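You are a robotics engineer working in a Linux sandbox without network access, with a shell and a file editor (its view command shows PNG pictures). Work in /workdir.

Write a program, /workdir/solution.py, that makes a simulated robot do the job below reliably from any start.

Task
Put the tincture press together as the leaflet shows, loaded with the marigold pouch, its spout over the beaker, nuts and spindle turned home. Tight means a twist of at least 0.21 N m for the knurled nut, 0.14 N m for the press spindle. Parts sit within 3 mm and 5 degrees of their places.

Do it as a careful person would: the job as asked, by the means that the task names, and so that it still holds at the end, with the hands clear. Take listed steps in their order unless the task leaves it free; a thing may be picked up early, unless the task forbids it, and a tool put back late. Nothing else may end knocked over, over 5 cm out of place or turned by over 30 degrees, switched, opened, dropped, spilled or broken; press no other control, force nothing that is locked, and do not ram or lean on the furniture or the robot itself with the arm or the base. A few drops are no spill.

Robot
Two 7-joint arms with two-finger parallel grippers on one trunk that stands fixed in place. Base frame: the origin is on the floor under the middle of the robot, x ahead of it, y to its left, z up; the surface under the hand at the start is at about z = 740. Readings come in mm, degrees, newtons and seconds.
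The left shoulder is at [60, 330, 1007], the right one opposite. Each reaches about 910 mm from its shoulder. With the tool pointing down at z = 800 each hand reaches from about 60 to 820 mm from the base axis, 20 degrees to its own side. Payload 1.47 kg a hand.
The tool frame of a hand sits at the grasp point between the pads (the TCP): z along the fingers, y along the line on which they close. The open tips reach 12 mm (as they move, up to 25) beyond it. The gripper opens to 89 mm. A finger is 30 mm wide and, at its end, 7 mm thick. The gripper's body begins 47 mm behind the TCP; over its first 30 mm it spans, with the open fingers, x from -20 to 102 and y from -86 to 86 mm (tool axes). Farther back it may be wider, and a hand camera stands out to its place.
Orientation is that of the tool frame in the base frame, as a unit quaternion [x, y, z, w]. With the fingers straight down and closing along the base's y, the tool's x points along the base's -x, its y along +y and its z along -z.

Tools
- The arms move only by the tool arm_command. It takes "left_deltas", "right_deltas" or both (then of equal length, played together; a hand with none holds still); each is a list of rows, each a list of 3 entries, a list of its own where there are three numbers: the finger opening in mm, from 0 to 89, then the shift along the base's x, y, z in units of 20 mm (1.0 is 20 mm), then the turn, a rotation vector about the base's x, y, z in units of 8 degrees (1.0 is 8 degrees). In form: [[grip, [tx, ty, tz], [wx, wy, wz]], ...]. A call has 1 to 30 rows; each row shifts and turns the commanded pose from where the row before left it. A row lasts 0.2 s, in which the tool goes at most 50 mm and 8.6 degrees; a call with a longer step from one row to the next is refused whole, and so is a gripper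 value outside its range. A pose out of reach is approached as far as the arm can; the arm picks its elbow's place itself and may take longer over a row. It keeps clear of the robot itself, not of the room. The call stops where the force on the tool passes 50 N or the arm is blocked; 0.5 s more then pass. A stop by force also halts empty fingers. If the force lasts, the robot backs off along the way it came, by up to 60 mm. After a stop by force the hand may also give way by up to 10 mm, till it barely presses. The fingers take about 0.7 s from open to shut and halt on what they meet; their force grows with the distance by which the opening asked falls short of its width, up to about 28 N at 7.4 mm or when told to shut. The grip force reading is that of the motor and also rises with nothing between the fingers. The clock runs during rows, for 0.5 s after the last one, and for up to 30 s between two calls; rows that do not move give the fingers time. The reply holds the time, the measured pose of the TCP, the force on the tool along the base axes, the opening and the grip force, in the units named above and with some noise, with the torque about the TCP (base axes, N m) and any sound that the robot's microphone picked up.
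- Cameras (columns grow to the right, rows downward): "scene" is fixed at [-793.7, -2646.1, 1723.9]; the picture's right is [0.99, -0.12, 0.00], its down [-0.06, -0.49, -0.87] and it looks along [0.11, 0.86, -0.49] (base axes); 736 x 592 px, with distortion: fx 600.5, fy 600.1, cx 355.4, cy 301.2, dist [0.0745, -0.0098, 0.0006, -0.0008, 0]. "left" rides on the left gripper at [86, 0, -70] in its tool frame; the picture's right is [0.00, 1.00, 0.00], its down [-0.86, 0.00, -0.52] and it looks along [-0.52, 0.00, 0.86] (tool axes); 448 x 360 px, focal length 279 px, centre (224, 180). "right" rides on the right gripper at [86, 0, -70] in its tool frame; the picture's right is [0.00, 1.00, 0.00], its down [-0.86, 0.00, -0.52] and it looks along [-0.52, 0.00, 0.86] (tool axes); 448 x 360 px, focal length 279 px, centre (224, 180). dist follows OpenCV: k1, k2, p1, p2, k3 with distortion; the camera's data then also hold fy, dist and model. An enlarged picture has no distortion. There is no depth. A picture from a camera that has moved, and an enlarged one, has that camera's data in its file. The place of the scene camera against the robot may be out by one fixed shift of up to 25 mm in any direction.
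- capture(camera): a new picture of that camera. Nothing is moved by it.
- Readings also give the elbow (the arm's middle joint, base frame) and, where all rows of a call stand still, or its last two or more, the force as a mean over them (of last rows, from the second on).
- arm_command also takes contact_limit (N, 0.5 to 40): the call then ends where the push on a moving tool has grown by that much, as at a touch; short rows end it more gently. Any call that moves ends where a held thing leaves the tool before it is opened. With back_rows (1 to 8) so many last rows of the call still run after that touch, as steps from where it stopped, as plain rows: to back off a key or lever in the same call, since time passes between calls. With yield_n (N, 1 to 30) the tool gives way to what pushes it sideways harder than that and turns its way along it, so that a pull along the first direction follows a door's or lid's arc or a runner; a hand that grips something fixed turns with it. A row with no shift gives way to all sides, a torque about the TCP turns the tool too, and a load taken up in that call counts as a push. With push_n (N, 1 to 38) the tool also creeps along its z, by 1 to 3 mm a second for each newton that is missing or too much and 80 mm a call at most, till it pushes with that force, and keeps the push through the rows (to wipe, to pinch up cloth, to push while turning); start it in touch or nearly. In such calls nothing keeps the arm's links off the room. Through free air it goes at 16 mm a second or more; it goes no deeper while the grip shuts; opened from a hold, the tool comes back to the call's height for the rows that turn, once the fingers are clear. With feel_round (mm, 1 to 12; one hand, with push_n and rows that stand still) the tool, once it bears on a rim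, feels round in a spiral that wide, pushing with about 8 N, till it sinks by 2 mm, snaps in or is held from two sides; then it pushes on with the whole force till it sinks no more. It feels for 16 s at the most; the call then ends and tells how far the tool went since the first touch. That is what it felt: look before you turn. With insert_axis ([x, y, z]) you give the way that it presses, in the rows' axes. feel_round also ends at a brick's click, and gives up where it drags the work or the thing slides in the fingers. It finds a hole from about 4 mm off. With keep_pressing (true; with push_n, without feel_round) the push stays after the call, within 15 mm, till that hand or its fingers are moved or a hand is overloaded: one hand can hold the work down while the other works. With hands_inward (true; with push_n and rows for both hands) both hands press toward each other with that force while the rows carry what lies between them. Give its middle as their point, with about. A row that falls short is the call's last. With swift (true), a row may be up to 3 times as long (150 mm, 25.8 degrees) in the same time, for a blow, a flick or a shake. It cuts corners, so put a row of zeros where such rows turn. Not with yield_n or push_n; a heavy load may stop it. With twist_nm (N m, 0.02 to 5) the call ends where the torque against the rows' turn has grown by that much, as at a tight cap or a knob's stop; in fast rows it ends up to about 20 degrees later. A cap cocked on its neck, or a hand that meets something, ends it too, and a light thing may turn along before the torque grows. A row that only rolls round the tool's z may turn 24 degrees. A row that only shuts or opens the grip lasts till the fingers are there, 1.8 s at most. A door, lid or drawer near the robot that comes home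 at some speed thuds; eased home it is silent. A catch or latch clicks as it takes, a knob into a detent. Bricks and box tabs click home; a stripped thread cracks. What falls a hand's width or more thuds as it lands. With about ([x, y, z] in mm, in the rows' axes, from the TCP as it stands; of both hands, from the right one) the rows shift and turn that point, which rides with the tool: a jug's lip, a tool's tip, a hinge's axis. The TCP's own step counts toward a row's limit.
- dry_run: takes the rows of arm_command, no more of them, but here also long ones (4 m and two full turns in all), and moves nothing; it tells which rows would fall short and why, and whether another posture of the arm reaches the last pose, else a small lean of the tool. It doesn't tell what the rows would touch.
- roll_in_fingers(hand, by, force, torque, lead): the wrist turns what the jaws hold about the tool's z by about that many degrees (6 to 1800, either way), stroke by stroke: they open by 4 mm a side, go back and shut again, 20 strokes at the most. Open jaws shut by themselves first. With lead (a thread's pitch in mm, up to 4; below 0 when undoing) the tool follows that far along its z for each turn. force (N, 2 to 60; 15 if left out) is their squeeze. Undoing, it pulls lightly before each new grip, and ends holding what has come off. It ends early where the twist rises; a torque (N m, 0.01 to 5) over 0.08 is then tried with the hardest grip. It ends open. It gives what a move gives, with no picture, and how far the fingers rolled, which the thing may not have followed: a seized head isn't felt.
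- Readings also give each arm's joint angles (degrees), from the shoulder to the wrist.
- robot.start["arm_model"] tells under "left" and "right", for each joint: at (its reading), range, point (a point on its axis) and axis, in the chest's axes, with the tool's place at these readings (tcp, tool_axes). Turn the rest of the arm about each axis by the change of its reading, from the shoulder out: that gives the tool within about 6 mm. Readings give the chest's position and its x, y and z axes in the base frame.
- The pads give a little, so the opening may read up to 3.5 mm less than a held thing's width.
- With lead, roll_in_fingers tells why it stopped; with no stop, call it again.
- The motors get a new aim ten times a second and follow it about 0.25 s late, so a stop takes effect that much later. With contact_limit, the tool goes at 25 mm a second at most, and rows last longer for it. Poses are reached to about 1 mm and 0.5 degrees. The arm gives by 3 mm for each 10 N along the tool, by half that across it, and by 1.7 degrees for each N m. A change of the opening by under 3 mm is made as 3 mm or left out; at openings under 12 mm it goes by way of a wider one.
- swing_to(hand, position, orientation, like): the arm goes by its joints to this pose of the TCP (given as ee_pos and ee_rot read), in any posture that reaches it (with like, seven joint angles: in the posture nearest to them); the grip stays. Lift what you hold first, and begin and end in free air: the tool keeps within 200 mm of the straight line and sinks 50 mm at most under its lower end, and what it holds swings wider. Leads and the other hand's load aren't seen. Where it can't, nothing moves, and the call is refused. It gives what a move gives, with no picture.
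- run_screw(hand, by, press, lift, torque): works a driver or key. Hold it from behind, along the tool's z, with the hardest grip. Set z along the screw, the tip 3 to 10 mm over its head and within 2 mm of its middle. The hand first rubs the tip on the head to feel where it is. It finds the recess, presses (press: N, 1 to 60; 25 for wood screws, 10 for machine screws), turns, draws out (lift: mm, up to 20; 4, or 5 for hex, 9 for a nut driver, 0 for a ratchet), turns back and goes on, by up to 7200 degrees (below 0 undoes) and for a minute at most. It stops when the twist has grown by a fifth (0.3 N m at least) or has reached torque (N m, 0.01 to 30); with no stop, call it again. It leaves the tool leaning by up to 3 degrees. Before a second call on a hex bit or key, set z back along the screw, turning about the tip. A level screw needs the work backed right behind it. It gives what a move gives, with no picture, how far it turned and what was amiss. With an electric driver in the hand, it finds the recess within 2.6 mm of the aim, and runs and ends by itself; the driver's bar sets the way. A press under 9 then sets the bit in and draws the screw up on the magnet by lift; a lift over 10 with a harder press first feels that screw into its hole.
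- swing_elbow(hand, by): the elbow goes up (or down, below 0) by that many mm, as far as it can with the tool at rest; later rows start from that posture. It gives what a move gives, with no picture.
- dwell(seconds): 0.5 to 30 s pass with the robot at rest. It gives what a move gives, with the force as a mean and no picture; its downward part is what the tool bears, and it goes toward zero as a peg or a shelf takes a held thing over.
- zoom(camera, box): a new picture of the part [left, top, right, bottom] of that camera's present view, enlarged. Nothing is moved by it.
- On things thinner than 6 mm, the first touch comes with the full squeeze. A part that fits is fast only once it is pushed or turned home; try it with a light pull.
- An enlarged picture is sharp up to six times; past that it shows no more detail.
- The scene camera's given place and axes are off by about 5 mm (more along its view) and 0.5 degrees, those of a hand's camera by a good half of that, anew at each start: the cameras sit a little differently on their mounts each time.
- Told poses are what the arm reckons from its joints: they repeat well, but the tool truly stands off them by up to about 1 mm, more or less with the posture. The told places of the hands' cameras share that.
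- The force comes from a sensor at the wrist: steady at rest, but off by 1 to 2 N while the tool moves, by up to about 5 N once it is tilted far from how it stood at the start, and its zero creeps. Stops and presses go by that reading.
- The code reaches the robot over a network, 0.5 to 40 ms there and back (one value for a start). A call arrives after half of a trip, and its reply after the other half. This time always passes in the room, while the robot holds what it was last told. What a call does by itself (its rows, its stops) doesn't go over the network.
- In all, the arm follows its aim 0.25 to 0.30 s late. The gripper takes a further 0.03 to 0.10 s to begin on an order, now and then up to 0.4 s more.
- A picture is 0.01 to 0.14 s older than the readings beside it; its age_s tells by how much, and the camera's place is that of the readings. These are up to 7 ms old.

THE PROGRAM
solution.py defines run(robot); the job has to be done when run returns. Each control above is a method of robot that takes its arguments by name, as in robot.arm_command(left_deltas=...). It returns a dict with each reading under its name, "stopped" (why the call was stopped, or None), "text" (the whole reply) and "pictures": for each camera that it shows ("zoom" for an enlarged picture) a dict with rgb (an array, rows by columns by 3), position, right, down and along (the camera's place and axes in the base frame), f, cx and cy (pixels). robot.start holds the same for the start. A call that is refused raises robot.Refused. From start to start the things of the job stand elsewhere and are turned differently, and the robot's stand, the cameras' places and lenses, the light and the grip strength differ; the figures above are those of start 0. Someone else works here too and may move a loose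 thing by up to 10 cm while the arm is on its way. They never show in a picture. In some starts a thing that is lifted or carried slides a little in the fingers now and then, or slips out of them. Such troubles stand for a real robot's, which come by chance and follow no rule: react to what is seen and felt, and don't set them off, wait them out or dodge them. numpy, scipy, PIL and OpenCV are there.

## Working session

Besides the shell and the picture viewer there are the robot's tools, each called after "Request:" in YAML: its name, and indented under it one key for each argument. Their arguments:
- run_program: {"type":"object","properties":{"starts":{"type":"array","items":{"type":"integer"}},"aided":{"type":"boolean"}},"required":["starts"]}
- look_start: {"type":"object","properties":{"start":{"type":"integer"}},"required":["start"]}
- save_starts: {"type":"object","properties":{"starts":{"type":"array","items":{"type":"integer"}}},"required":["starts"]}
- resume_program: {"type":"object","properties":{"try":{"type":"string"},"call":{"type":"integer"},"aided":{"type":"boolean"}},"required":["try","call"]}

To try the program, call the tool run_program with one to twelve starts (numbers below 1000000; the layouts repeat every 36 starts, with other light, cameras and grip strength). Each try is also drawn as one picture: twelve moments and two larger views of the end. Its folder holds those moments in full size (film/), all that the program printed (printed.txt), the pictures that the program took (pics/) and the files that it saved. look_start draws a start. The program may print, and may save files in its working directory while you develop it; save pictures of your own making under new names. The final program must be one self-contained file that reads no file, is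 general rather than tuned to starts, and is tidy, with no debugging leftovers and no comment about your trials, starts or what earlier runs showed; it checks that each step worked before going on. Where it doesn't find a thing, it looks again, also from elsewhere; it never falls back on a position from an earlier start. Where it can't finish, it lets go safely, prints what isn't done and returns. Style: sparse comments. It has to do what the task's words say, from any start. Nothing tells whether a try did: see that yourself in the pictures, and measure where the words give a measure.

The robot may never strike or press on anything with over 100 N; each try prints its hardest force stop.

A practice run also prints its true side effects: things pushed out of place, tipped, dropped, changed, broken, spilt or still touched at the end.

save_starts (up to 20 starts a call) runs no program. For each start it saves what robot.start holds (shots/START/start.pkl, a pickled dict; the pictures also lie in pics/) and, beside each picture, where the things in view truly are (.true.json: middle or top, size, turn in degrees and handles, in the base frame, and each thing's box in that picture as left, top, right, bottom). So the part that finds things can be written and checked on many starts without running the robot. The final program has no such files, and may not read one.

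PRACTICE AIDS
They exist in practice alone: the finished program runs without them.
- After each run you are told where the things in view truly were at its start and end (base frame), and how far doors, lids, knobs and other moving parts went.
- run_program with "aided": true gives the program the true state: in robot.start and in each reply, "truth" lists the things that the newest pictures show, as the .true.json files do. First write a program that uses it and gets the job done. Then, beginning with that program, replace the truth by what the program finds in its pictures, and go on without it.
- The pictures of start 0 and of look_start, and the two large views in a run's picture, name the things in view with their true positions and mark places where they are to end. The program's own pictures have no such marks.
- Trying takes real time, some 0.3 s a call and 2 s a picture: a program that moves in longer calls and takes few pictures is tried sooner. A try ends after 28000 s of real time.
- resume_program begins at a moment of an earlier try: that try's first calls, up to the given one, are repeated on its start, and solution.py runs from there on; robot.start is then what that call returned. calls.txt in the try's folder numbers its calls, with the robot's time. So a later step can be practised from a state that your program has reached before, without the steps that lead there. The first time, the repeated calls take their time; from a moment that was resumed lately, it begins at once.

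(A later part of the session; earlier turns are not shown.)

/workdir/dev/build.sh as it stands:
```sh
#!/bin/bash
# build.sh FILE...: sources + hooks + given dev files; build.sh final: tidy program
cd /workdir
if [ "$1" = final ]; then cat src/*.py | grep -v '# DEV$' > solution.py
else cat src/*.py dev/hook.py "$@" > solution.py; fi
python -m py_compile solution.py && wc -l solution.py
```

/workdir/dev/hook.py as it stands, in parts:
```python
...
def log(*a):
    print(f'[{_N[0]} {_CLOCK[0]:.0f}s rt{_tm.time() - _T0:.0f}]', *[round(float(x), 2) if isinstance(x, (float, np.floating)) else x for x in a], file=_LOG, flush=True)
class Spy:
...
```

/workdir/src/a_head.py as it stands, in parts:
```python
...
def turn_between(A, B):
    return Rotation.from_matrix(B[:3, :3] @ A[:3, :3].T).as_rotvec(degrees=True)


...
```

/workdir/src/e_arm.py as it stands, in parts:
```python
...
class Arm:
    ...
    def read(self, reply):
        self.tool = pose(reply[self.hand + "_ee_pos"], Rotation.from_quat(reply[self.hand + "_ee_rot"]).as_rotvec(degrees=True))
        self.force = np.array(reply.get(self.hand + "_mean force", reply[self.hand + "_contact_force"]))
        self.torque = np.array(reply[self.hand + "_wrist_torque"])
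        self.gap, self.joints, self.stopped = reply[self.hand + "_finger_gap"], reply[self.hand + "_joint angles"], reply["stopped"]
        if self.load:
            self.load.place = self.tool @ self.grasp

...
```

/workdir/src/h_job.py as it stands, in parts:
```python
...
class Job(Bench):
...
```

```bash
cd /workdir; grep -v -E "spotted|stage|  turn" runs/026_start4/log.txt | cut -c1-190 | awk 'NR<=140'
```

```text
[90 53s rt54] calibrated right 0.88 [ 0.34  0.05  4.93 -0.24 -0.06 -0.04] [507.93  69.85 739.1 ] 0.01
[103 71s rt66] calibrated left 0.88 [-0.35  0.21 -4.28 -0.17 -0.28  0.03] [508.82  70.42 740.24] 0.03
[103 71s rt77] PLAN beaker direct 18.56 right [160. -10.   0.] [  0.03 -10.     0.  ] [607.91  14.37 740.  ] [428.52  70.38 754.24]
[109 91s rt89] hover beaker 0.76 [-1.   -1.04 -0.  ] ERR [-0.1 -0.7 -0. ] yaw 12.0 tilt 0/0.0 true [607.  14. 740.]
[112 96s rt93] low 0.69 [-0.06 -0.25 -0.  ] ERR [-0.1 -0.9 -0. ] yaw 12.0 tilt 0/0.0 true [607.  14. 740.]
[113 97s rt93] grip 42.2 [-0.39  0.   -0.11] joint [ 0.05 -0.18 -0.06] grasp [-0.54  0.   -0.04] y -0.13
[118 104s rt103] look1 0.8 [ 1.42 -0.71  0.    0.    0.   -0.09]
[122 106s rt106] load 0.57 [-1.09 -0.44 -0.22  0.04  0.52 -0.  ] ERR [-1.  -0.5  0.3] yaw -144.0 tilt 1/0.7 true [431.  71. 781.]
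[122 106s rt106] look2 0.21 [-0.01  0.24 -0.03  0.    0.   -0.06] [429.92  70.11 754.21]
[126 111s rt112]   down True 3.68 [-0.5  0.3  0.8] [-0.01 -0.03  0.  ] [1.03 0.09]
[127 113s rt114]   stall 3.57 [-0.58 -0.09  2.41] [ 0.06 -0.06  0.  ]
[130 116s rt118]   down True 3.58 [-0.2  0.2  0.9] [0.01 0.02 0.  ] [1.43 0.09]
[131 117s rt119]   stall 3.57 [-0.93 -0.45  2.5 ] [ 0.02 -0.01  0.  ]
[133 120s rt122]   down True 3.58 [-0.5  0.2  0.6] [ 0.02 -0.05  0.  ] [1.53 0.09]
[134 121s rt124]   stall 3.57 [-0.87 -0.41  2.55] [0.01 0.   0.  ]
[137 125s rt128]   down True 3.58 [-0.3  0.   0.8] [0.04 0.   0.  ] [1.23 1.69]
[138 126s rt130]   stall 3.37 [-0.26  0.78  2.43] [0.06 0.01 0.  ]
[141 130s rt134]   down True 2.48 [-0.8  0.1  0.4] [-0.01 -0.02  0.  ] [-0.77  0.99]
[142 131s rt135]   stall 2.48 [-2.05 -0.24  2.55] [ 0.    0.01 -0.01]
[144 133s rt139]   down True 1.98 [-0.8  0.2  0.8] [-0.02 -0.05 -0.01] [-1.17  0.79]
[145 134s rt140]   stall 2.1 [-2.55 -0.32  2.97] [0.   0.06 0.  ]
[147 137s rt144]   down True -0.42 [-1.  -0.4  0.9] [0.04 0.05 0.  ] [-2.07  0.49]
[150 139s rt146] LEFT beaker 0.8 [-0.31  0.42  0.24  0.    0.    0.  ] ERR [ 0.6 -0.5  0.5] yaw -144.0 tilt 0/0.0 true [429.  71. 754.]
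[150 139s rt146] PLAN juice pan direct 13.75 left [66.09 -0.    0.  ] [89.88 -0.    0.  ] [383.62 412.74 740.  ] [510.22  69.95 798.21]
[156 147s rt151] hover juice pan 0.87 [-0.69 -0.36  0.  ] ERR [ 1.5 -0.4  0. ] yaw 0.0 tilt 0/0.0 true [381.4 412.8 740. ]
[159 152s rt154] low 0.79 [-0.37 -0.07  0.  ] ERR [ 1.2 -0.5  0. ] yaw -0.1 tilt 0/0.0 true [381.4 412.8 740. ]
[160 153s rt155] grip 4.9 [-0.28 -0.25  0.41] joint [-0.28 -0.12 -0.33] grasp [-0.74  0.   -0.23] y -0.23
[166 158s rt163] look1 0.66 [-1.03  0.96  0.    0.    0.    0.01]
[171 160s rt166] load 0.71 [-0.27 -0.19 -0.37 -0.06  0.84 -0.61] ERR [-0.7 -0.1  0. ] yaw -0.5 tilt 0/1.1 true [510.3  70.  976. ]
[171 160s rt167] look2 0.64 [-0.1   0.19 -0.2   0.    0.    0.07] [509.1   71.1  798.01]
[175 165s rt173]   down True 152.45 [ 0.4 -0.2  1.1] [-0.07 -0.08  0.02] [ 0.07 -0.49]
[176 166s rt175]   stall 152.45 [0.07 0.21 1.88] [-0.1  -0.05  0.01]
[179 170s rt180]   down True 152.48 [ 0.2 -0.2  0.4] [ 0.01 -0.1  -0.01] [ 0.81 -0.35]
[180 171s rt182]   stall 152.38 [0.24 0.07 1.32] [-0.07 -0.06  0.02]
[183 175s rt186]   down True 152.58 [0.3 0.  0.1] [-0.02 -0.08 -0.02] [0.81 0.55]
[184 176s rt188]   stall 152.48 [0.26 0.16 1.06] [-0.09 -0.06  0.02]
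[186 178s rt192]   down True 152.38 [0.1 0.1 0.5] [ 0.01 -0.04 -0.01] [0.71 0.65]
[187 180s rt194]   stall 152.48 [0.59 0.05 1.31] [ 0.04  0.   -0.01]
[189 182s rt197]   down True 152.08 [0.3 0.3 1.2] [ 0.02  0.04 -0.03] [0.91 0.71]
[190 183s rt199]   stall 152.39 [0.7  0.26 3.43] [ 0.03  0.14 -0.04]
[193 187s rt203]   down True 152.32 [0.  0.  0.6] [ 0.04 -0.06 -0.02] [-0.48  0.84]
[194 188s rt206]   stall 152.49 [ 0.32 -0.05  1.44] [ 0.03 -0.02 -0.02]
[197 193s rt213]   down True 126.29 [-2.2 -0.9 -0.3] [ 0.02 -0.05  0.02] [-2.42 -0.9 ]
[198 194s rt214]   stall 125.97 [-3.29 -0.99  0.96] [-0.01  0.05  0.03]
[201 204s rt231]   down True -0.62 [-0.5  0.   2. ] [ 0.03 -0.09 -0.01] [-2.49 -0.56]
[204 206s rt234] LEFT juice pan 0.85 [-0.23 -0.27 -0.08  0.    0.    0.58] ERR [ 1.6 -0.2 -0.1] yaw 0.1 tilt 0/0.0 true [507.3  71.  798. ]
[204 206s rt234] PLAN drain plate direct 26.89 left [50. -0.  0.] [-49.87  -0.     0.  ] [649.36 545.89 740.  ] [508.86  70.83 801.93]
[210 215s rt240] hover drain plate 0.93 [-1.35 -0.88  0.  ] ERR [-1.  1.  0.] yaw -3.0 tilt 0/0.0 true [649. 544. 740.]
[213 219s rt243] low 0.93 [0.01 0.01 0.  ] ERR [-1.  1.  0.] yaw -3.0 tilt 0/0.0 true [649. 544. 740.]
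[214 221s rt245] grip 51.7 [-0.23 -0.09  0.06] joint [-0.02 -0.02 -0.05] grasp [-0.06  0.   -0.22] y -0.23
[219 227s rt253] look1 0.61 [0.55 0.41 0.   0.   0.   0.13]
[223 229s rt256] load 0.85 [-0.23  0.42 -0.01  0.21  0.05  0.  ] ERR [0.3 1.1 0.2] yaw -100.0 tilt 1/0.6 true [507.  70. 835.]
[223 229s rt257] look2 0.6 [-0.08  0.13 -0.25  0.    0.   -0.05] [509.34  71.37 801.68]
[227 235s rt263]   down True 5.95 [ 0.6 -0.1  0.3] [ 0.03  0.   -0.02] [ 0.56 -0.29]
[228 236s rt264]   stall 6.15 [ 0.54 -0.1   0.24] [ 0.04 -0.01 -0.02]
[230 239s rt271]   down True 0.05 [ 0.4 -0.1  0.8] [ 0.02 -0.02 -0.02] [ 0.36 -0.79]
[233 241s rt273] LEFT drain plate 0.89 [ 0.31 -0.27 -0.06  0.    0.   -0.  ] ERR [ 0.3  1.  -0.4] yaw -98.0 tilt 0/0.0 true [509.  70. 802.]
[233 241s rt273] PLAN press basket direct 7.76 right [80.  5.  0.] [50.1  5.   0. ] [381.31 225.55 740.  ] [509.33  70.96 801.62]
[239 251s rt279] hover press basket 0.83 [-0.74 -0.98  0.  ] ERR [-0.4 -0.4  0. ] yaw 169.0 tilt 0/0.0 true [381. 225. 740.]
[242 255s rt282] low 0.81 [-0.01  0.08  0.  ] ERR [-0.4 -0.4  0. ] yaw 169.0 tilt 0/0.0 true [381. 225. 740.]
[243 256s rt283] grip 58.5 [ 0.02 -0.42 -0.05] joint [0.01 0.07 0.03] grasp [-0.11  0.    0.35] y -0.49
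[248 260s rt288] look1 0.75 [-0.14 -1.06  0.    0.    0.   -0.4 ]
[252 262s rt291] load 0.77 [-0.13 -0.1   0.01  0.12 -0.14  0.  ] ERR [-0.2 -0.7  0.8] yaw 139.0 tilt 1/0.4 true [510.  71. 837.]
[252 262s rt291] look2 0.66 [-0.   -0.    0.01  0.    0.    0.04] [509.18  69.91 801.63]
[256 269s rt301]   down True 0.31 [0.5 0.7 1. ] [-0.04 -0.09  0.  ] [0.51 0.07]
[259 271s rt304] LEFT press basket 0.77 [ 0.17  0.06 -0.02  0.    0.    0.  ] ERR [-0.8 -0.9 -0.4] yaw 139.0 tilt 0/0.0 true [510.  71. 802.]
[259 271s rt304] PLAN marigold pouch direct 16.84 left [50.  5.  0.] [-50.16   5.     0.  ] [537.46 264.74 740.  ] [509.25  70.07 835.61]
[265 279s rt309] hover marigold pouch 0.67 [-1.44 -0.65  0.  ] ERR [-1.   0.1  0. ] yaw 75.0 tilt 0/0.0 true [537. 264. 740.]
[268 283s rt312] low 0.64 [0.64 0.27 0.  ] ERR [-0.3  0.4  0. ] yaw 75.0 tilt 0/0.0 true [537. 264. 740.]
[269 285s rt313] grip 46.4 [-0.22 -0.4   0.58] joint [-0.14 -0.1  -0.15] grasp [0.48 0.   1.09] y -0.27
[274 291s rt321] look1 0.62 [ 0.64  0.97 -0.    0.    0.    0.34]
[278 293s rt323] load 0.62 [-0.02  0.02 -0.24  0.05 -0.63  0.  ] ERR [-0.3  1.4 -1. ] yaw -25.0 tilt 0/0.4 true [508.  69. 888.]
[278 293s rt324] look2 0.6 [ 0.01 -0.02  0.17  0.    0.    0.02] [509.9   71.02 835.78]
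[282 301s rt333]   down True -0.77 [0.3 0.  1.1] [ 0.02 -0.01 -0.02] [0.67 0.17]
[285 303s rt337] LEFT marigold pouch 0.5 [-0.08 -0.16 -0.01  0.    0.    0.  ] ERR [-2.3 -2.  -0.2] yaw -29.0 tilt 0/0.0 true [512.  73. 814.]
[285 303s rt337] PLAN pressing plate direct 15.99 left [-70.  -0.   0.] [-49.79  -0.     0.  ] [326.84 -74.68 740.  ] [509.9   71.02 855.78]
[291 312s rt342] hover pressing plate 0.77 [-0.37  0.93  0.  ] ERR [0.5 1.3 0. ] yaw -142.0 tilt 0/0.0 true [326. -75. 740.]
[294 316s rt345] low 0.81 [ 0.02 -0.39  0.  ] ERR [0.5 0.9 0. ] yaw -142.0 tilt 0/0.0 true [326. -75. 740.]
[295 318s rt347] grip 22.8 [-0.54 -0.26  2.1 ] joint [-0.06 -0.06 -0.34] grasp [-1.38  0.    1.44] y 0.27
[300 321s rt354] look1 0.67 [-0.53 -0.09  0.    0.    0.   -0.01]
[304 323s rt357] load 0.75 [ 0.55  0.02 -0.27  0.04 -0.03 -0.  ] ERR [-0.1  1.3 -0.1] yaw -121.0 tilt 0/0.4 true [508.  68. 888.]
[304 323s rt357] look2 0.68 [ 0.08  0.12 -0.48  0.    0.    0.03] [509.44  71.04 855.3 ]
[308 330s rt368]   down True 2.8 [0.1 0.  1.3] [ 0.1  -0.04 -0.03] [-0.15 -0.01]
[309 331s rt371]   stall 2.7 [-0.19  0.2   2.77] [ 0.07 -0.03 -0.03]
[311 333s rt378]   down True 2.8 [0.2 0.  1.2] [ 0.09 -0.03 -0.02] [-0.05 -0.11]
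[312 335s rt381]   stall 2.7 [-0.33  0.3   3.02] [ 0.03 -0.05 -0.03]
[314 337s rt388]   down True 2.8 [0.1 0.1 1.3] [ 0.11 -0.05 -0.03] [ 0.05 -0.41]
[315 338s rt391]   stall 2.7 [-0.33  0.39  2.95] [ 0.05 -0.05 -0.04]
[317 340s rt399]   down True 2.8 [0.1 0.  1.4] [ 0.09 -0.04 -0.02] [-0.45 -0.21]
[318 342s rt402]   stall 2.7 [-0.21  0.16  2.95] [ 0.05 -0.03 -0.03]
[320 344s rt410]   down True 2.7 [0.  0.  1.2] [ 0.1  -0.06 -0.02] [-0.25 -0.51]
[321 345s rt413]   stall 2.6 [-0.2   0.21  2.8 ] [ 0.04 -0.04 -0.02]
[323 348s rt421]   down True 2.8 [ 0.  -0.1  1.2] [ 0.12 -0.07 -0.02] [-0.65  0.39]
[324 349s rt424]   stall 2.8 [-0.35  0.06  2.75] [ 0.06 -0.05 -0.02]
[326 352s rt431]   down True 2.7 [0.1 0.1 1.2] [ 0.09 -0.06 -0.01] [-0.35 -0.11]
[327 353s rt434]   stall 2.7 [-0.44  0.25  2.82] [ 0.08 -0.03 -0.02]
[329 356s rt441]   down True 2.8 [-0.1  0.2  1.2] [ 0.08 -0.08 -0.02] [-0.65 -0.11]
[330 357s rt444]   stall 2.8 [-0.42  0.3   2.82] [ 0.05 -0.05 -0.02]
[332 360s rt452]   down True 2.8 [-0.2  0.1  1.2] [ 0.08 -0.08 -0.02] [-0.45  0.19]
[333 361s rt455]   stall 2.8 [ 0.59 -0.11  2.39] [ 0.02 -0.1  -0.01]
[335 363s rt462]   down True 2.8 [-0.1  0.1  1.2] [ 0.07 -0.07 -0.02] [-0.62 -0.1 ]
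[336 364s rt465]   stall 2.8 [-0.47  0.27  2.73] [ 0.03 -0.09 -0.02]
[338 367s rt473]   down True 2.7 [-0.3  0.5  0.9] [ 0.01 -0.12 -0.02] [-1.15  0.69]
[339 368s rt475]   stall 2.7 [-0.65  0.56  2.58] [ 0.01 -0.09 -0.02]
[341 371s rt482]   down True 2.7 [-0.1  0.3  1. ] [ 0.05 -0.07 -0.02] [-0.95  0.49]
[342 372s rt485]   stall 2.7 [-0.56  0.5   2.6 ] [ 0.03 -0.07 -0.03]
[344 375s rt494]   down True 2.7 [-0.3  0.4  1.1] [ 0.02 -0.08 -0.02] [-1.45  0.39]
[345 376s rt496]   stall 2.7 [-0.58  0.55  2.69] [ 0.   -0.04 -0.03]
[347 378s rt505]   down True 2.7 [-0.3  0.5  1.1] [ 0.01 -0.08 -0.02] [-1.25  0.69]
[348 380s rt508]   stall 2.7 [-0.61  0.82  2.76] [ 0.01 -0.03 -0.03]
[350 382s rt516]   down True 2.7 [0.2 0.7 1.2] [-0.02 -0.04 -0.02] [-1.75  0.69]
[351 383s rt519]   stall 2.7 [-0.47  1.04  2.81] [-0.03 -0.01 -0.02]
[353 386s rt527]   down True 2.7 [-0.2  0.7  1.1] [-0.03 -0.05 -0.02] [-1.38  1.13]
[354 387s rt530]   stall 2.7 [-0.52  0.96  2.71] [-0.06 -0.03 -0.03]
[356 390s rt538]   down True 2.7 [0.  0.9 1.2] [-0.06 -0.07 -0.02] [-1.95  1.19]
[357 391s rt541]   stall 2.7 [-0.46  1.18  2.78] [-0.07 -0.02 -0.02]
[359 394s rt550]   down True 2.7 [-0.3  0.6  1.3] [-0.04 -0.06 -0.04] [-1.48  1.63]
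[360 395s rt553]   stall 2.7 [1.06 0.19 2.24] [-0.03 -0.12 -0.02]
[362 397s rt561]   down True 2.7 [0.  0.5 1.2] [ 0.   -0.06 -0.03] [-1.82  1.5 ]
[363 398s rt564]   stall 2.7 [-0.56  0.89  2.93] [ 0.01 -0.03 -0.03]
[365 401s rt572]   down True 2.8 [-0.1  0.5  1.3] [-0.01 -0.05 -0.03] [-1.58  1.63]
[366 402s rt575]   stall 2.7 [-0.48  0.84  2.96] [-0.01  0.   -0.03]
[368 405s rt584]   down True 2.7 [0.2 0.3 1.5] [-0.01  0.   -0.03] [-2.02  1.9 ]
[369 406s rt587]   stall 2.6 [-0.32  0.76  3.01] [-0.02  0.03 -0.03]
[371 409s rt595]   down True 2.8 [-0.1  0.4  1.2] [ 0.   -0.02 -0.04] [-1.78  2.43]
[372 410s rt598]   stall 2.7 [-0.54  0.75  2.8 ] [ 0.01 -0.01 -0.03]
[374 413s rt606]   down True 2.8 [0.  0.5 1.1] [ 0.01 -0.06 -0.03] [-1.62  2.2 ]
[375 414s rt610]   stall 2.7 [1.21 0.05 2.31] [-0.04 -0.11 -0.01]
[377 416s rt618]   down True 2.8 [-0.1  0.4  1.1] [ 0.   -0.03 -0.03] [-1.99  2.26]
[378 418s rt622]   stall 2.7 [-0.65 -0.66  2.52] [-0.07 -0.05 -0.05]
[380 420s rt630]   down True 2.8 [-0.3  0.5  1. ] [-0.01 -0.06 -0.03] [-1.62  2.5 ]
[381 421s rt633]   stall 2.7 [-0.53  0.73  2.6 ] [-0.01 -0.05 -0.03]
[383 424s rt642]   down True 2.8 [0.  0.4 1.1] [ 0.01 -0.06 -0.02] [-2.12  2.5 ]
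[384 425s rt645]   stall 2.7 [-0.52  0.8   2.69] [-0.01 -0.05 -0.02]
[386 428s rt652]   down True 2.8 [-0.2  0.6  1.1] [-0.01 -0.06 -0.02] [-1.92  2.3 ]
[387 429s rt655]   stall 2.7 [-0.52  0.72  2.81] [-0.01 -0.06 -0.02]
[389 431s rt663]   down True 2.4 [0.2 0.2 1.1] [-0.01 -0.03 -0.03] [-2.22  2.8 ]
[392 434s rt666] LEFT pressing plate 0.51 [-0.19 -0.04  0.08  0.    0.    0.  ] ERR [ 2.3 -1.8 -0.6] yaw -118.0 tilt 0/0.0 true [507.  73. 856.]
[392 434s rt667] PLAN spacer tube direct 14.61 left [-70.  15.   0.] [-79.93  15.     0.  ] [ 538.69 -159.58  748.  ] [509.53 143.55 802.46]
[398 442s rt672] hover spacer tube 0.65 [0.12 0.08 0.  ] ERR [0.8 0.5 0. ] yaw -90.0 tilt 0/0.0 true [ 538. -160.  748.]
```

View /workdir/runs/026_start4/film.png

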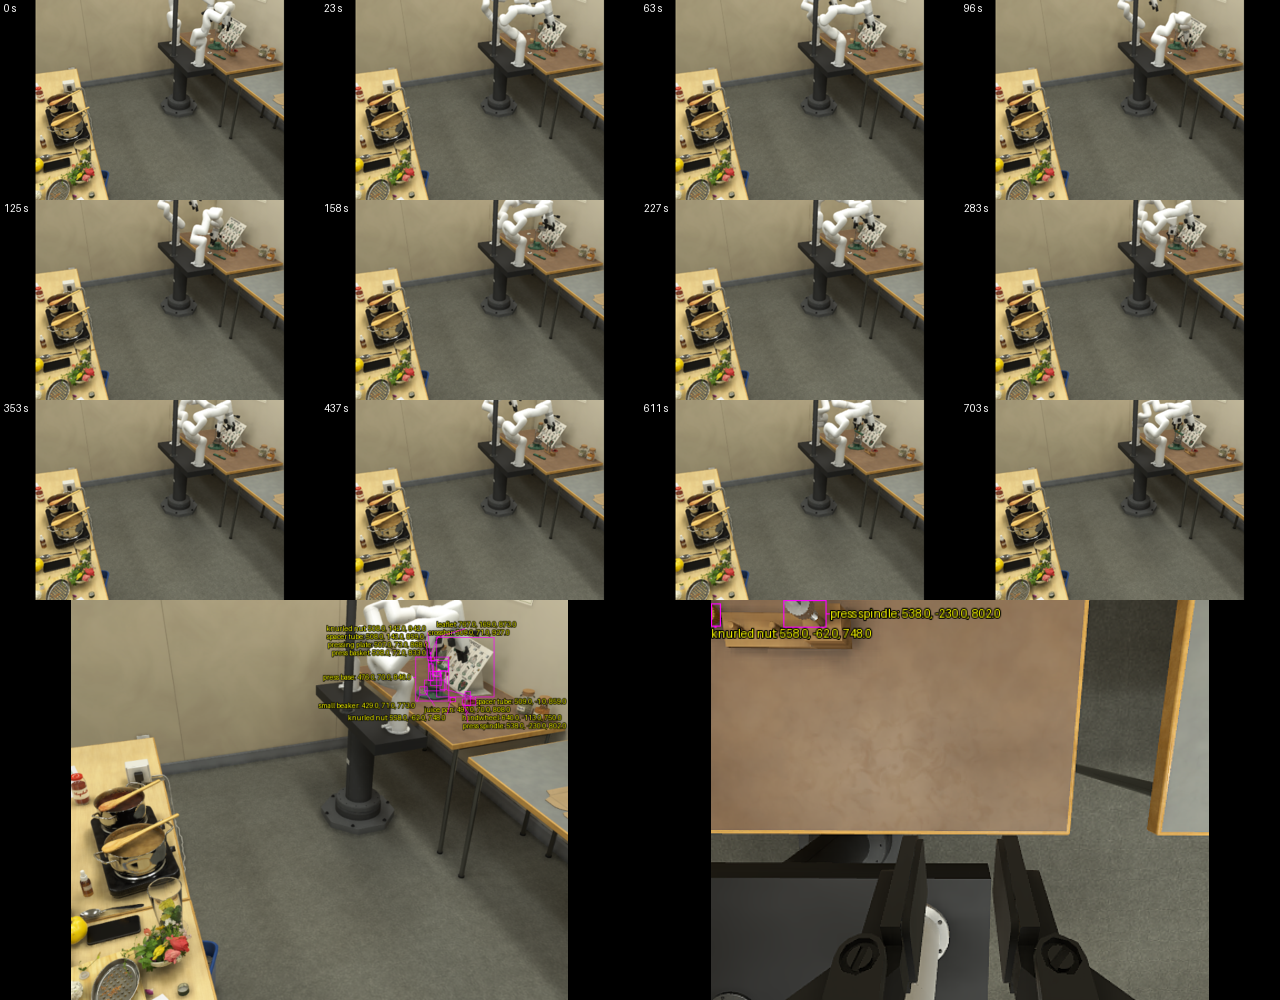

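```bash
cd /workdir; grep -v -E "spotted|stage" runs/026_start4/log.txt | cut -c1-170 | awk 'NR>140' | head -100; cat runs/027_start0/log.txt | cut -c1-200 | head -50; cat dev/e1.py
```

```text
[401 447s rt675] low 0.59 [-0.32  0.06  0.  ] ERR [0.5 0.6 0. ] yaw -90.0 tilt 0/0.0 true [ 538. -160.  748.]
[402 448s rt677] grip 16.7 [-0.47 -0.33  0.18] joint [-0.09 -0.09  0.23] grasp [ 0.4   0.   -0.55] y -0.23
[407 453s rt684] look1 0.7 [-0.9  -0.86  0.    0.    0.   -0.13]
[411 455s rt687] load 0.75 [-0.54  0.14  0.16  0.29 -0.38  0.  ] ERR [1.  0.2 0.9] yaw -102.0 tilt 1/0.7 true [507. 142. 975.]
[411 455s rt687] look2 0.54 [-0.1   0.01 -0.08  0.    0.   -0.08] [508.8  142.69 802.38]
[416 467s rt705]   down True 14.15 [-0.2  0.2  0. ] [ 0.   -0.05 -0.01] [-1.05  1.13]
[417 468s rt707]   stall 13.75 [-0.24  0.08 -0.09] [ 0.02 -0.04 -0.02]
[419 471s rt713]   down True 1.35 [-0.5  0.2  1.4] [ 0.   -0.04 -0.01] [-0.45  0.73]
[422 474s rt717] LEFT spacer tube 0.64 [-0.27 -0.39  0.08  0.    0.    0.  ] ERR [ 0.4 -0.1 -0.5] yaw -102.0 tilt 0/0.0 true [508. 143. 803.]
[422 474s rt718] PLAN spacer tube direct 14.35 right [80. 15.  0.] [89.86 15.    0.  ] [ 538.63 -104.49  748.  ] [508.44  -1.31 802.38]
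[429 486s rt725] hover spacer tube 0.71 [-0.74 -1.14  0.  ] ERR [-0.1 -0.6  0. ] yaw -90.0 tilt 0/0.0 true [ 538. -105.  748.]
[432 491s rt728] low 0.72 [-0.24 -0.37  0.  ] ERR [-0.4 -1.   0. ] yaw -90.0 tilt 0/0.0 true [ 538. -105.  748.]
[433 492s rt729] grip 17.5 [ 0.03 -0.05  0.09] joint [-0.05  0.11  0.6 ] grasp [1.18 0.   0.42] y -0.29
[438 495s rt733] look1 0.75 [-0.31  0.61  0.    0.    0.   -0.02]
[442 497s rt736] load 0.67 [-0.04  0.59 -0.2  -0.04  0.   -0.  ] ERR [ 0.4 -1.   0.5] yaw -79.0 tilt 0/0.3 true [507.   2. 975.]
[442 497s rt736] look2 0.66 [-0.11 -0.25  0.2   0.    0.   -0.1 ] [507.86  -0.95 802.58]
[447 510s rt760]   down True 1.31 [ 0.4 -0.1  1.5] [0.   0.05 0.02] [ 0.78 -0.3 ]
[450 512s rt763] LEFT spacer tube 0.67 [-0.26 -0.54  0.05  0.    0.    0.  ] ERR [-0.6 -0.2 -0.4] yaw -67.0 tilt 0/0.0 true [509.  -1. 803.]
[450 512s rt763] PLAN crossbar direct 4.74 left [-74.93  -0.     0.  ] [-90.27  -0.     0.  ] [ 374.56 -217.58  740.  ] [508.19  71.05 914.58]
[456 522s rt769] hover crossbar 0.85 [-0.4   0.62  0.  ] ERR [0.2 1.  0. ] yaw 0.1 tilt 0/0.0 true [ 374. -218.  740.]
[459 526s rt771] low 0.8 [ 0.09 -0.16  0.  ] ERR [0.2 0.9 0. ] yaw 0.0 tilt 0/0.0 true [ 374. -218.  740.]
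[460 528s rt773] grip 28.1 [-0.62 -0.01  0.32] joint [ 0.03 -0.04 -0.06] grasp [0.21 0.   0.63] y 0.05
[466 532s rt781] look1 0.61 [1.61 0.61 0.   0.   0.   0.23]
[471 534s rt784] load 0.81 [ 0.22 -0.14  0.01  0.02  0.01  0.11] ERR [-0.3  0.3 -0.4] yaw -0.1 tilt 0/0.3 true [511.  71. 975.]
[471 534s rt784] look2 0.77 [ 0.13  0.2  -0.62  0.    0.    0.08] [509.93  71.85 913.96]
[475 539s rt791]   down True 37.29 [ 0.1  0.1 -0.1] [-0.03 -0.05 -0.02] [ 0.13 -0.17]
[476 540s rt794]   stall 37.29 [0.   0.   1.63] [-0.18 -0.05 -0.04]
[479 544s rt800]   down True 37.39 [-0.1 -0.1  0. ] [ 0.   -0.09 -0.02] [ 0.93 -0.67]
[480 545s rt803]   stall 37.29 [ 0.27 -0.43  1.4 ] [-0.02 -0.1  -0.02]
[482 548s rt810]   down True 37.29 [ 0.  -0.1 -0.2] [ 0.01 -0.07 -0.02] [ 0.83 -0.57]
[483 549s rt813]   stall 37.29 [ 0.06 -0.18  1.55] [ 0.13 -0.02  0.02]
[486 552s rt820]   down True 37.29 [ 0.  -0.1  0. ] [-0.01 -0.09 -0.02] [0.57 0.79]
[487 554s rt823]   stall 37.29 [ 0.06 -0.28  1.59] [-0.03 -0.06 -0.05]
[490 558s rt831]   down True 36.39 [-0.4 -0.6 -0.3] [-0.04 -0.08  0.  ] [-1.03 -0.01]
[491 559s rt834]   stall 36.79 [-0.48 -1.87  1.89] [ 0.   -0.07  0.1 ]
[493 564s rt852]   down True 1.19 [-0.5 -0.8 -0.3] [-0.02 -0.08 -0.01] [-1.21 -0.13]
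[496 566s rt854] LEFT crossbar 0.74 [ 0.69 -0.2   0.13  0.    0.    0.05] ERR [ 0.2  1.  -0.9] yaw 0.3 tilt 0/0.0 true [509.  71. 915.]
[496 566s rt855] PLAN knurled nut direct 9.85 left [-60. -10.   0.] [ 20.04 -10.     0.  ] [306.31  91.98 740.  ] [509.88 143.85 937.46]
[502 574s rt859] hover knurled nut 0.7 [-1.26  0.49  0.  ] ERR [0.1 0.5 0. ] yaw -68.0 tilt 0/0.0 true [305.  92. 740.]
[505 578s rt862] low 0.72 [ 0.24 -0.4   0.  ] ERR [0.3 0.1 0. ] yaw -68.0 tilt 0/0.0 true [305.  92. 740.]
[506 580s rt864] grip 27.7 [-0.42  0.03  0.32] joint [-0.15  0.25 -0.48] grasp [-0.43  0.    0.78] y -0.42
[511 584s rt869] look1 0.62 [-0.82 -1.12 -0.    0.    0.   -0.14]
[515 586s rt872] load 0.84 [ 0.54  0.21  0.17  0.08  0.25 -0.  ] ERR [-1.1  0.6 -0.4] yaw 12.0 tilt 1/0.6 true [513. 143. 976.]
[515 586s rt872] look2 0.44 [-0.06  0.02 -0.03  0.    0.   -0.03] [509.22 142.75 937.43]
[519 591s rt879]   down True 12.38 [-0.2 -0.2 -0.1] [ 0.02 -0.05 -0.02] [-0.36 -0.11]
[520 592s rt883]   stall 12.48 [-0.11 -0.07 -0.09] [ 0.01 -0.06 -0.02]
[522 596s rt897]   down True 1.47 [0.1 0.  0.7] [ 0.02 -0.05 -0.03] [-0.41  0.26]
[525 598s rt900] LEFT knurled nut 0.55 [-0.33 -0.08  0.2   0.    0.   -0.  ] ERR [ 0.9  0.6 -0.4] yaw 6.0 tilt 0/0.0 true [508. 142. 938.]
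[525 598s rt900] SCREW left [90. -0.  0.] 210 [508.94 142.56 937.63]
[531 608s rt912]   turn 2160.0 0.0 -0.16 [-7.6   0.29  2.02] -0.02 [508.94 142.56 937.63] 965.3 False
[532 610s rt923]   turn 2088.0 72.0 71.94 [-3.6  0.2  1.6] 0.02 [508.33 142.56 937.63] 964.9 False
[533 613s rt934]   turn 2016.0 144.0 144.26 [-4.  -2.1 -0.1] 0.02 [508.3  142.66 937.63] 964.6 False
[534 615s rt943]   turn 1952.0 208.0 -151.75 [-7.3 -0.7  0.3] 0.02 [508.01 142.45 937.63] 964.1 False
[537 623s rt954]   turn 1952.0 0.0 -0.0 [-2.49  0.29  0.68] -0.03 [507.58 142.68 937.63] 964.9 False
[538 626s rt968]   turn 1880.0 72.0 71.94 [-3.8  0.5  0.5] 0.03 [507.38 142.68 937.63] 964.9 False
[539 629s rt980]   turn 1808.0 144.0 144.16 [-0.7 -2.7 -0.1] 0.03 [507.34 142.81 937.63] 964.5 False
[540 631s rt992]   turn 1744.0 208.0 -151.75 [-3.6 -2.4  0. ] 0.04 [507.2  142.71 937.63] 964.2 False
[543 639s rt1003]   turn 1744.0 0.0 -0.0 [-1.59  0.28  0.46] -0.02 [507.06 142.78 937.63] 965.6 False
[544 642s rt1016]   turn 1672.0 72.0 72.05 [ 0.3 -0.2  0.3] 0.03 [506.93 142.78 937.63] 965.3 False
[545 644s rt1026]   turn 1600.0 144.0 144.0 [0.5 0.  0.1] 0.0 [506.93 142.76 937.63] 964.8 False
[546 646s rt1037]   turn 1536.0 208.0 -151.85 [-2.8 -1.5  0.1] 0.03 [506.96 142.78 937.63] 964.5 False
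[549 655s rt1048]   turn 1536.0 0.0 0.0 [-0.98  0.13  0.18] 0.01 [506.84 142.85 937.63] 964.8 False
[550 658s rt1062]   turn 1464.0 72.0 72.17 [ 0.4  0.  -0.1] -0.03 [506.76 142.85 937.63] 964.6 False
[551 662s rt1076]   turn 1392.0 144.0 143.9 [-0.4 -2.5 -3.4] 0.01 [506.76 142.84 937.63] 964.3 False
[552 664s rt1085]   turn 1328.0 208.0 -151.85 [ 0.4 -0.9 -3.5] 0.01 [506.64 142.75 937.63] 964.2 False
[555 673s rt1094]   turn 1328.0 0.0 0.08 [-0.59 -0.01  0.23] 0.01 [506.7  142.72 937.63] 965.0 False
[556 675s rt1105]   turn 1256.0 72.0 72.05 [ 0.6 -0.9  0.1] 0.01 [506.65 142.72 937.63] 964.7 False
[557 678s rt1115]   turn 1184.0 144.0 144.1 [-0.3 -2.7 -0.2] 0.01 [506.68 142.65 937.63] 964.4 False
[558 680s rt1125]   turn 1120.0 208.0 -151.85 [-0.6 -3.1  0.2] 0.03 [506.56 142.56 937.63] 964.0 False
[561 688s rt1133]   turn 1120.0 0.0 -0.0 [-1.38 -0.07  0.33] -0.0 [506.63 142.52 937.63] 964.9 False
[562 690s rt1142]   turn 1048.0 72.0 72.05 [ 0.3 -0.1  0. ] 0.03 [506.51 142.52 937.63] 964.6 False
[563 692s rt1152]   turn 976.0 144.0 144.0 [ 0.  -0.1  0.1] -0.0 [506.52 142.51 937.63] 964.4 False
[564 695s rt1165]   turn 912.0 208.0 -151.85 [-2.7  0.6 -1.2] -0.01 [506.52 142.51 937.63] 964.3 False
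[566 703s rt1171] FAIL Traceback (most recent call last):
  File "solution.py", line 1497, in run
    job.do(step); break
    ~~~~~~^^^^^^
  File "solution.py", line 1433, in do
    self.screw(part, step)
    ~~~~~~~~~~^^^^^^^^^^^^
  File "solution.py", line 1399, in screw
    arm.move([pose((*pivot[:2], z), -a * UP) @ hold for a in np.linspace(angle, 0, 2 + int(angle / 8.3))[1:]])
    ~~~~~~~~^^^^^^^^^^^^^^^^^^^^^^^^^^^^^^^^^^^^^^^^^^^^^^^^^^^^^^^^^^^^^^^^^^^^^^^^^^^^^^^^^^^^^^^^^^^^^^^^^^
  File "solution.py", line 818, in move
    raise Trouble(f"the {self.hand} arm was stopped on its way")
<run_path>.Trouble: the left arm was stopped on its way

[566 703s rt1171] done
[1 1s rt1]     play left 2 [] moved [ 0.   0.  37.1] tool-aim [ 0.1 -0.2  0.6] [-0.11 -0.   -0.  ] True
[3 5s rt3]     play right 2 [] moved [ 0.  0. 85.] tool-aim [-0.6 -0.2  0.7] [-0.11 -0.11  0.11] True
[5 10s rt7]     play left 2 [] moved [ 70.4 -20.3  -0.1] tool-aim [ 0.2 -0.1 -0.6] [-0.47  0.4  -0.01] True
[6 12s rt9]     play left 1 [] moved [0. 0. 0.] tool-aim [ 0.1  0.  -0.5] [-0.47  0.4  -0.01] True
[8 13s rt10]     play left 1 [] moved [0. 0. 0.] tool-aim [ 0.1  0.  -0.5] [-0.47  0.4  -0.01] True
[10 15s rt11]     play left 1 [] moved [0. 0. 0.] tool-aim [ 0.1  0.  -0.5] [-0.47  0.4  -0.01] True
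[13 16s rt13]     play right 2 [] moved [69.8 19.9  0.4] tool-aim [ 0.1 -0.5  0.2] [-0.11  0.26 -0.03] True
[14 17s rt14]     play right 1 [] moved [0. 0. 0.] tool-aim [-0.1 -0.2  0.3] [-0.11  0.15 -0.03] True
[16 18s rt15]     play right 1 [] moved [0. 0. 0.] tool-aim [-0.1 -0.2  0.3] [-0.11  0.15 -0.03] True
[18 20s rt16]     play right 1 [] moved [0. 0. 0.] tool-aim [-0.1 -0.2  0.3] [-0.11  0.15 -0.03] True
[22 21s rt18]     play right 4 [] moved [-70. -20.   0.] tool-aim [-0.6 -0.2  0.4] [ 0.06 -0.15 -0.34] True
[24 23s rt20]     play left 8 [] moved [   0. -260.    0.] tool-aim [ 0.4 -0.9 -0.2] [-0.27  0.4  -0.31] True
[31 26s rt23]     play left 9 [] moved [280.   0.   0.] tool-aim [ 0.6  0.3 -0.5] [-0.19  0.26 -0.17] True
[38 28s rt27]     play left 8 [] moved [  0. 260.   0.] tool-aim [ 0.  -0.4 -0.1] [-0.3   0.26 -0.2 ] True
[45 31s rt31]     play left 9 [] moved [-280.    0.    0.] tool-aim [ 0.5 -0.4 -0.1] [-0.08  0.26 -0.14] True
[52 32s rt34]     play left 4 [] moved [-70.  20.   0.] tool-aim [ 0.1 -0.3 -0.1] [-0.34 -0.15 -0.06] True
[54 35s rt35]     play right 9 [] moved [ 70. 280.   0.] tool-aim [0.3 0.6 0.2] [-0.19  0.15 -0.17] True
[61 37s rt39]     play right 9 [] moved [280.   0.   0.] tool-aim [ 0.5 -0.8  0.3] [ 0.14  0.15 -0.08] True
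[68 40s rt43]     play right 8 [] moved [   0. -260.    0.] tool-aim [-0.6 -0.3  0.4] [ 0.14  0.15 -0.08] True
[75 43s rt47]     play right 9 [] moved [-280.    0.    0.] tool-aim [0.  0.3 0.1] [-0.05  0.15 -0.25] True
[80 43s rt51] spotted press base 0.67 [557.98 -80.02 740.  ] -0.19
[82 48s rt54]     play right 10 [] moved [ 98.4 321.9 -10. ] tool-aim [ 0.04 -0.3   0.5 ] [-0.09  0.14 -0.1 ] True
[87 52s rt58]     play right 18 [] moved [ 29.5 -58.8   0. ] tool-aim [-0.79 -0.88  1.2 ] [ 0.02 -0.11  0.12] True
[90 52s rt59] calibrated right 0.91 [-0.52 -0.14 -1.83  0.02 -0.12 -0.1 ] [557.54 -79.76 739.83] -0.14
[92 56s rt61]     play right 14 [] moved [-197.9 -283.1   10. ] tool-aim [-1.2 -1.1  0. ] [ 0.27  0.08 -0.19] True
[94 59s rt64]     play left 15 [] moved [ 208.4 -439.6  -10.2] tool-aim [ 0.24 -0.34 -0.33] [ 0.25  0.3  -0.3 ] True
[99 64s rt68]     play left 18 [] moved [-41.8 -50.8   0. ] tool-aim [ 0.18 -0.13 -0.53] [-0.31  0.19 -0.16] True
[102 64s rt69] calibrated left 0.84 [-0.9   0.25  1.61  0.15  0.02 -0.05] [557.82 -80.42 740.77] -0.01
[102 64s rt80] spotted crossbar 0.84 [ 447.67 -280.45  740.  ] 108.62
[102 64s rt80] spotted juice pan 0.82 [455.09 147.52 740.  ] -170.6
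[102 64s rt80] spotted drain plate 0.81 [677.47 -18.17 740.  ] 0.0
[102 64s rt80] spotted press basket 0.8 [715.87 260.74 740.  ] 0.0
[102 64s rt80] spotted knurled nut 0.77 [ 712.51 -344.27  740.  ] 0.0
[102 64s rt80] spotted pressing plate 0.77 [621.21 143.62 740.  ] 0.0
[102 64s rt80] spotted knurled nut 0.77 [ 367.67 -119.08  740.  ] 0.0
[102 64s rt80] spotted handwheel 0.7 [ 454.78 -389.93  740.  ] 27.15
[102 64s rt80] spotted spacer tube 0.69 [ 587.47 -309.77  748.  ] 0.0
[102 64s rt80] spotted beaker 0.65 [ 362.88 -181.26  740.  ] 0.0
[102 64s rt80] spotted spacer tube 0.65 [ 587.21 -254.86  748.  ] 0.0
[102 64s rt80] spotted marigold pouch 0.61 [697.68 382.15 740.  ] 0.0
[102 64s rt80] spotted press spindle 0.61 [ 587.06 -379.8   744.  ] 0.0
[102 64s rt81] PLAN beaker direct 6.55 left [-90.  -0.  -0.] [-0.01 -0.    0.  ] [ 362.88 -181.26  740.  ] [477.52 -80.4  754.77]
[104 79s rt90]     play left 14 [] moved [-166.5  490.4   10.2] tool-aim [-0.5 -0.2 -1.2] [-0.32 -0.04 -0.17] True
[106 83s rt92]     play left 17 [] moved [  22.9 -591.3 -280.3] tool-aim [-0.68  0.36 -1.94] [ 0.41  0.41 -0.16] True
[107 84s rt93]     play left 1 [] moved [0. 0. 0.] tool-aim [-0.58  0.46 -1.64] [0.41 0.41 0.  ] True
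[108 84s rt93] hover beaker 0.65 [0.62 0.56 0.  ] ERR [-0.5  0.3  0. ] yaw 38.0 tilt 0/0.0 true [ 364. -181.  740.]
[109 85s rt94]     play left 2 [] moved [  1.3  -0.  -18.4] tool-aim [-0.32  0.4  -1.19] [ 0.24  0.41 -0.  ] True
[110 88s rt96]     play left 13 ['contact_limit'] moved [  0.   0. -45.] tool-aim [-0.12  0.2  -0.59] [ 0.24  0.41 -0.  ] True
[111 88s rt96] low 0.62 [0.01 0.21 0.  ] ERR [-0.5  0.5  0. ] yaw 38.0 tilt 0/0.0 true [ 364. -181.  740.]
[112 90s rt98]     play left 1 [] moved [0. 0. 0.] tool-aim [-0.12  0.2  -0.49] [ 0.24  0.41 -0.  ] True
_play = Arm.play
def play(s, poses, **o):
    a = s.aim; r = _play(s, poses, **o)
    log('    play', s.hand, len(poses), list(o), 'moved', (s.aim - a)[:3, 3].round(1), 'tool-aim', (s.tool - s.aim)[:3, 3], turn_between(s.aim, s.tool), r)
    return r
Arm.play = play
def run(robot):
    job = Job(Spy(robot))
    job.get_ready()
    job.do(LEAFLET[0])
    arm = job.arms[1]
    job.go(arm, tool_pose((500, -250, 1000), 40, 10))
    log('steps down')
    for k in range(12): arm.move([raised(arm.aim, -3)])
    log('still')
    for k in range(3): arm.move([arm.aim])
    log('guarded')
    for k in range(8): arm.descend(3, 3, (3, 3))
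    for d in ((.5, 0, 0), (-.5, 0, 0), (0, .5, 0), (0, -.5, 0)):
        log('lateral', d)
        for k in range(6): arm.move([pose(d) @ arm.aim])
    log('done')
```

```bash
cd /workdir; sed -n '/steps down/,$p' runs/027_start0/log.txt | cut -c1-130 | sed 's/play right//' | awk 'NR>0' | head -60; cat runs/026_start4/printed.txt | head; tail -3 runs/026_start4/calls.txt | cut -c1-400
```

```text
[132 110s rt122] steps down
[133 111s rt123]      2 [] moved [ 0.  0. -3.] tool-aim [-1.2 -0.7 -0.4] [ 0.11  0.16 -0.2 ] True
[134 112s rt123]      2 [] moved [ 0.  0. -3.] tool-aim [-1.1 -0.8  0.2] [ 0.11  0.16 -0.2 ] True
[135 113s rt124]      2 [] moved [ 0.  0. -3.] tool-aim [-1.2 -0.6  0.1] [ 0.11  0.16 -0.2 ] True
[136 114s rt125]      2 [] moved [ 0.  0. -3.] tool-aim [-1.3 -0.7  0. ] [ 0.11  0.16 -0.2 ] True
[137 115s rt126]      2 [] moved [ 0.  0. -3.] tool-aim [-0.9 -1.   0.3] [ 0.11  0.16 -0.2 ] True
[138 116s rt126]      2 [] moved [ 0.  0. -3.] tool-aim [-0.8 -0.9  0.3] [ 0.11  0.16 -0.2 ] True
[139 117s rt127]      2 [] moved [ 0.  0. -3.] tool-aim [-0.8 -0.9  0.1] [ 0.11  0.16 -0.2 ] True
[140 118s rt127]      2 [] moved [ 0.  0. -3.] tool-aim [-0.7 -1.   0.2] [ 0.11  0.16 -0.2 ] True
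[141 119s rt128]      2 [] moved [ 0.  0. -3.] tool-aim [-1.4 -1.   0. ] [ 0.11  0.16 -0.2 ] True
[142 120s rt129]      2 [] moved [ 0.  0. -3.] tool-aim [-1.6 -1.  -0.1] [ 0.11  0.16 -0.2 ] True
[143 121s rt129]      2 [] moved [ 0.  0. -3.] tool-aim [-1.1 -0.2  0.8] [ 0.11  0.16 -0.2 ] True
[144 122s rt130]      2 [] moved [ 0.  0. -3.] tool-aim [-1.2 -0.3  0.6] [ 0.11  0.16 -0.2 ] True
[144 122s rt130] still
[145 122s rt131]      2 [] moved [0. 0. 0.] tool-aim [-1.2 -0.3  0.7] [ 0.11  0.16 -0.2 ] True
[146 123s rt131]      2 [] moved [0. 0. 0.] tool-aim [-1.2 -0.3  0.7] [ 0.11  0.16 -0.2 ] True
[147 124s rt132]      2 [] moved [0. 0. 0.] tool-aim [-1.2 -0.3  0.7] [ 0.11  0.16 -0.2 ] True
[147 124s rt132] guarded
[148 125s rt133]      3 ['contact_limit'] moved [ 0.  0. -3.] tool-aim [-0.8 -0.1 -0.1] [ 0.11  0.16 -0.2 ] True
[149 127s rt134]      3 ['contact_limit'] moved [ 0.  0. -3.] tool-aim [-1.  -1.2 -0.1] [ 0.11  0.16 -0.2 ] True
[150 128s rt134]      3 ['contact_limit'] moved [ 0.  0. -3.] tool-aim [-0.7 -0.9  0.6] [ 0.11  0.16 -0.2 ] True
[151 129s rt135]      3 ['contact_limit'] moved [ 0.  0. -3.] tool-aim [-1.5 -0.7  0. ] [ 0.11  0.16 -0.2 ] True
[152 130s rt136]      3 ['contact_limit'] moved [ 0.  0. -3.] tool-aim [-1.4 -0.7 -0.4] [ 0.11  0.16 -0.2 ] True
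[153 131s rt137]      3 ['contact_limit'] moved [ 0.  0. -3.] tool-aim [-1.2 -0.6  0.6] [ 0.11  0.16 -0.2 ] True
[154 132s rt138]      3 ['contact_limit'] moved [ 0.  0. -3.] tool-aim [-1.  -0.8  0.3] [ 0.11  0.16 -0.2 ] True
[155 133s rt139]      3 ['contact_limit'] moved [ 0.  0. -3.] tool-aim [-1.  -0.8 -0.1] [ 0.11  0.16 -0.2 ] True
[155 133s rt139] lateral (0.5, 0, 0)
[156 134s rt139]      2 [] moved [0.5 0.  0. ] tool-aim [-1.4 -0.9  0.1] [ 0.11  0.16 -0.2 ] True
[157 135s rt140]      2 [] moved [0.5 0.  0. ] tool-aim [-0.7 -0.8 -0.2] [ 0.11  0.16 -0.2 ] True
[158 136s rt141]      2 [] moved [0.5 0.  0. ] tool-aim [-1.3 -0.9 -0.2] [ 0.11  0.16 -0.2 ] True
[159 137s rt141]      2 [] moved [0.5 0.  0. ] tool-aim [-0.7 -1.  -0.1] [ 0.11  0.16 -0.2 ] True
[160 138s rt142]      2 [] moved [0.5 0.  0. ] tool-aim [-1.3 -1.  -0.1] [ 0.11  0.16 -0.2 ] True
[161 139s rt143]      2 [] moved [0.5 0.  0. ] tool-aim [-0.7 -0.1 -0.1] [ 0.11  0.16 -0.2 ] True
[161 139s rt143] lateral (-0.5, 0, 0)
[162 140s rt143]      2 [] moved [-0.5  0.   0. ] tool-aim [-1.4 -0.1  0. ] [ 0.11  0.16 -0.2 ] True
[163 141s rt144]      2 [] moved [-0.5  0.   0. ] tool-aim [-0.8  0.   0.1] [ 0.11  0.16 -0.2 ] True
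[164 142s rt145]      2 [] moved [-0.5  0.   0. ] tool-aim [-1.5 -0.9  0. ] [ 0.11  0.16 -0.2 ] True
[165 143s rt145]      2 [] moved [-0.5  0.   0. ] tool-aim [-1.  -0.9  0.1] [ 0.11  0.16 -0.2 ] True
[166 144s rt146]      2 [] moved [-0.5  0.   0. ] tool-aim [-1.3 -1.1 -0.2] [ 0.11  0.16 -0.2 ] True
[167 145s rt147]      2 [] moved [-0.5  0.   0. ] tool-aim [-0.7 -1.  -0.1] [ 0.11  0.16 -0.2 ] True
[167 145s rt147] lateral (0, 0.5, 0)
[168 146s rt147]      2 [] moved [0.  0.5 0. ] tool-aim [-0.7 -0.4  0. ] [ 0.11  0.16 -0.2 ] True
[169 146s rt148]      2 [] moved [0.  0.5 0. ] tool-aim [-0.7 -1.  -0.1] [ 0.11  0.16 -0.2 ] True
[170 147s rt148]      2 [] moved [0.  0.5 0. ] tool-aim [-0.7 -0.4 -0.3] [ 0.11  0.16 -0.2 ] True
[171 148s rt149]      2 [] moved [0.  0.5 0. ] tool-aim [-0.8 -1.1 -0.3] [ 0.11  0.16 -0.2 ] True
[172 149s rt149]      2 [] moved [0.  0.5 0. ] tool-aim [-1.5 -0.5 -0.2] [ 0.11  0.16 -0.2 ] True
[173 150s rt150]      2 [] moved [0.  0.5 0. ] tool-aim [-1.4 -0.9 -0.2] [ 0.11  0.16 -0.2 ] True
[173 150s rt150] lateral (0, -0.5, 0)
[174 151s rt151]      2 [] moved [ 0.  -0.5  0. ] tool-aim [-1.4 -0.4 -0.2] [ 0.11  0.16 -0.2 ] True
[175 152s rt151]      2 [] moved [ 0.  -0.5  0. ] tool-aim [-0.4 -0.8 -0.1] [ 0.11  0.16 -0.2 ] True
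[176 153s rt152]      2 [] moved [ 0.  -0.5  0. ] tool-aim [-0.5 -0.4 -0.1] [ 0.11  0.16 -0.2 ] True
[177 154s rt152]      2 [] moved [ 0.  -0.5  0. ] tool-aim [-0.8 -1.2 -0.1] [ 0.11  0.16 -0.2 ] True
[178 155s rt153]      2 [] moved [ 0.  -0.5  0. ] tool-aim [-0.8 -0.5 -0.1] [ 0.11  0.16 -0.2 ] True
[179 156s rt154]      2 [] moved [ 0.  -0.5  0. ] tool-aim [-0.8 -1.1 -0.1] [ 0.11  0.16 -0.2 ] True
[179 156s rt154] done
564 695.4 s arm_command
565 697.2 s arm_command
566 703.1 s arm_command
```

```bash
cd /workdir; cat > dev/e2.py <<'EOF'
def run(robot):
    job = Job(Spy(robot)); arm = job.arms[1]; R = job.robot
    def rows(n, t, w=(0, 0, 0)):
        a = arm.tool; arm.read(R.arm_command(right_deltas=[[89, list(np.array(t) / 20), list(np.array(w) / 8)]] * n)); return (arm.tool - a)[:3, 3], turn_between(a, arm.tool)
    for d in (0.03, 0.09, 0.13, 0.27, 1.09, -1.51):
        tot = sum(rows(30, (d, -d, d))[0] for _ in range(3))
        log('step', d, 'asked', 90 * d, 'got', tot)
    for d in (0.03, 0.11, -0.14):
        tot = sum(rows(30, (0, 0, 0), (0, 0, d))[1] for _ in range(3))
        log('turn', d, 'asked', 90 * d, 'got', tot)
    for k in range(4):
        a = arm.tool
        rows(26, (0, 0, -0.03), (0, 0, -8)); b = arm.tool; rows(26, (0, 0, 0), (0, 0, 8))
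        log('stroke', (b - a)[:3, 3], (arm.tool - a)[:3, 3], turn_between(a, arm.tool))
    for k in range(4):
        a = arm.tool
        rows(7, (41.13, 0, -17.77)); b = arm.tool; rows(11, np.array((-41.13, 0, 17.77)) * 7 / 11)
        log('fast', (b - a)[:3, 3] - np.array((41.13, 0, -17.77)) * 7, (arm.tool - a)[:3, 3], turn_between(a, arm.tool))
EOF
dev/build.sh dev/e2.py
```

```text
1505 solution.py
```

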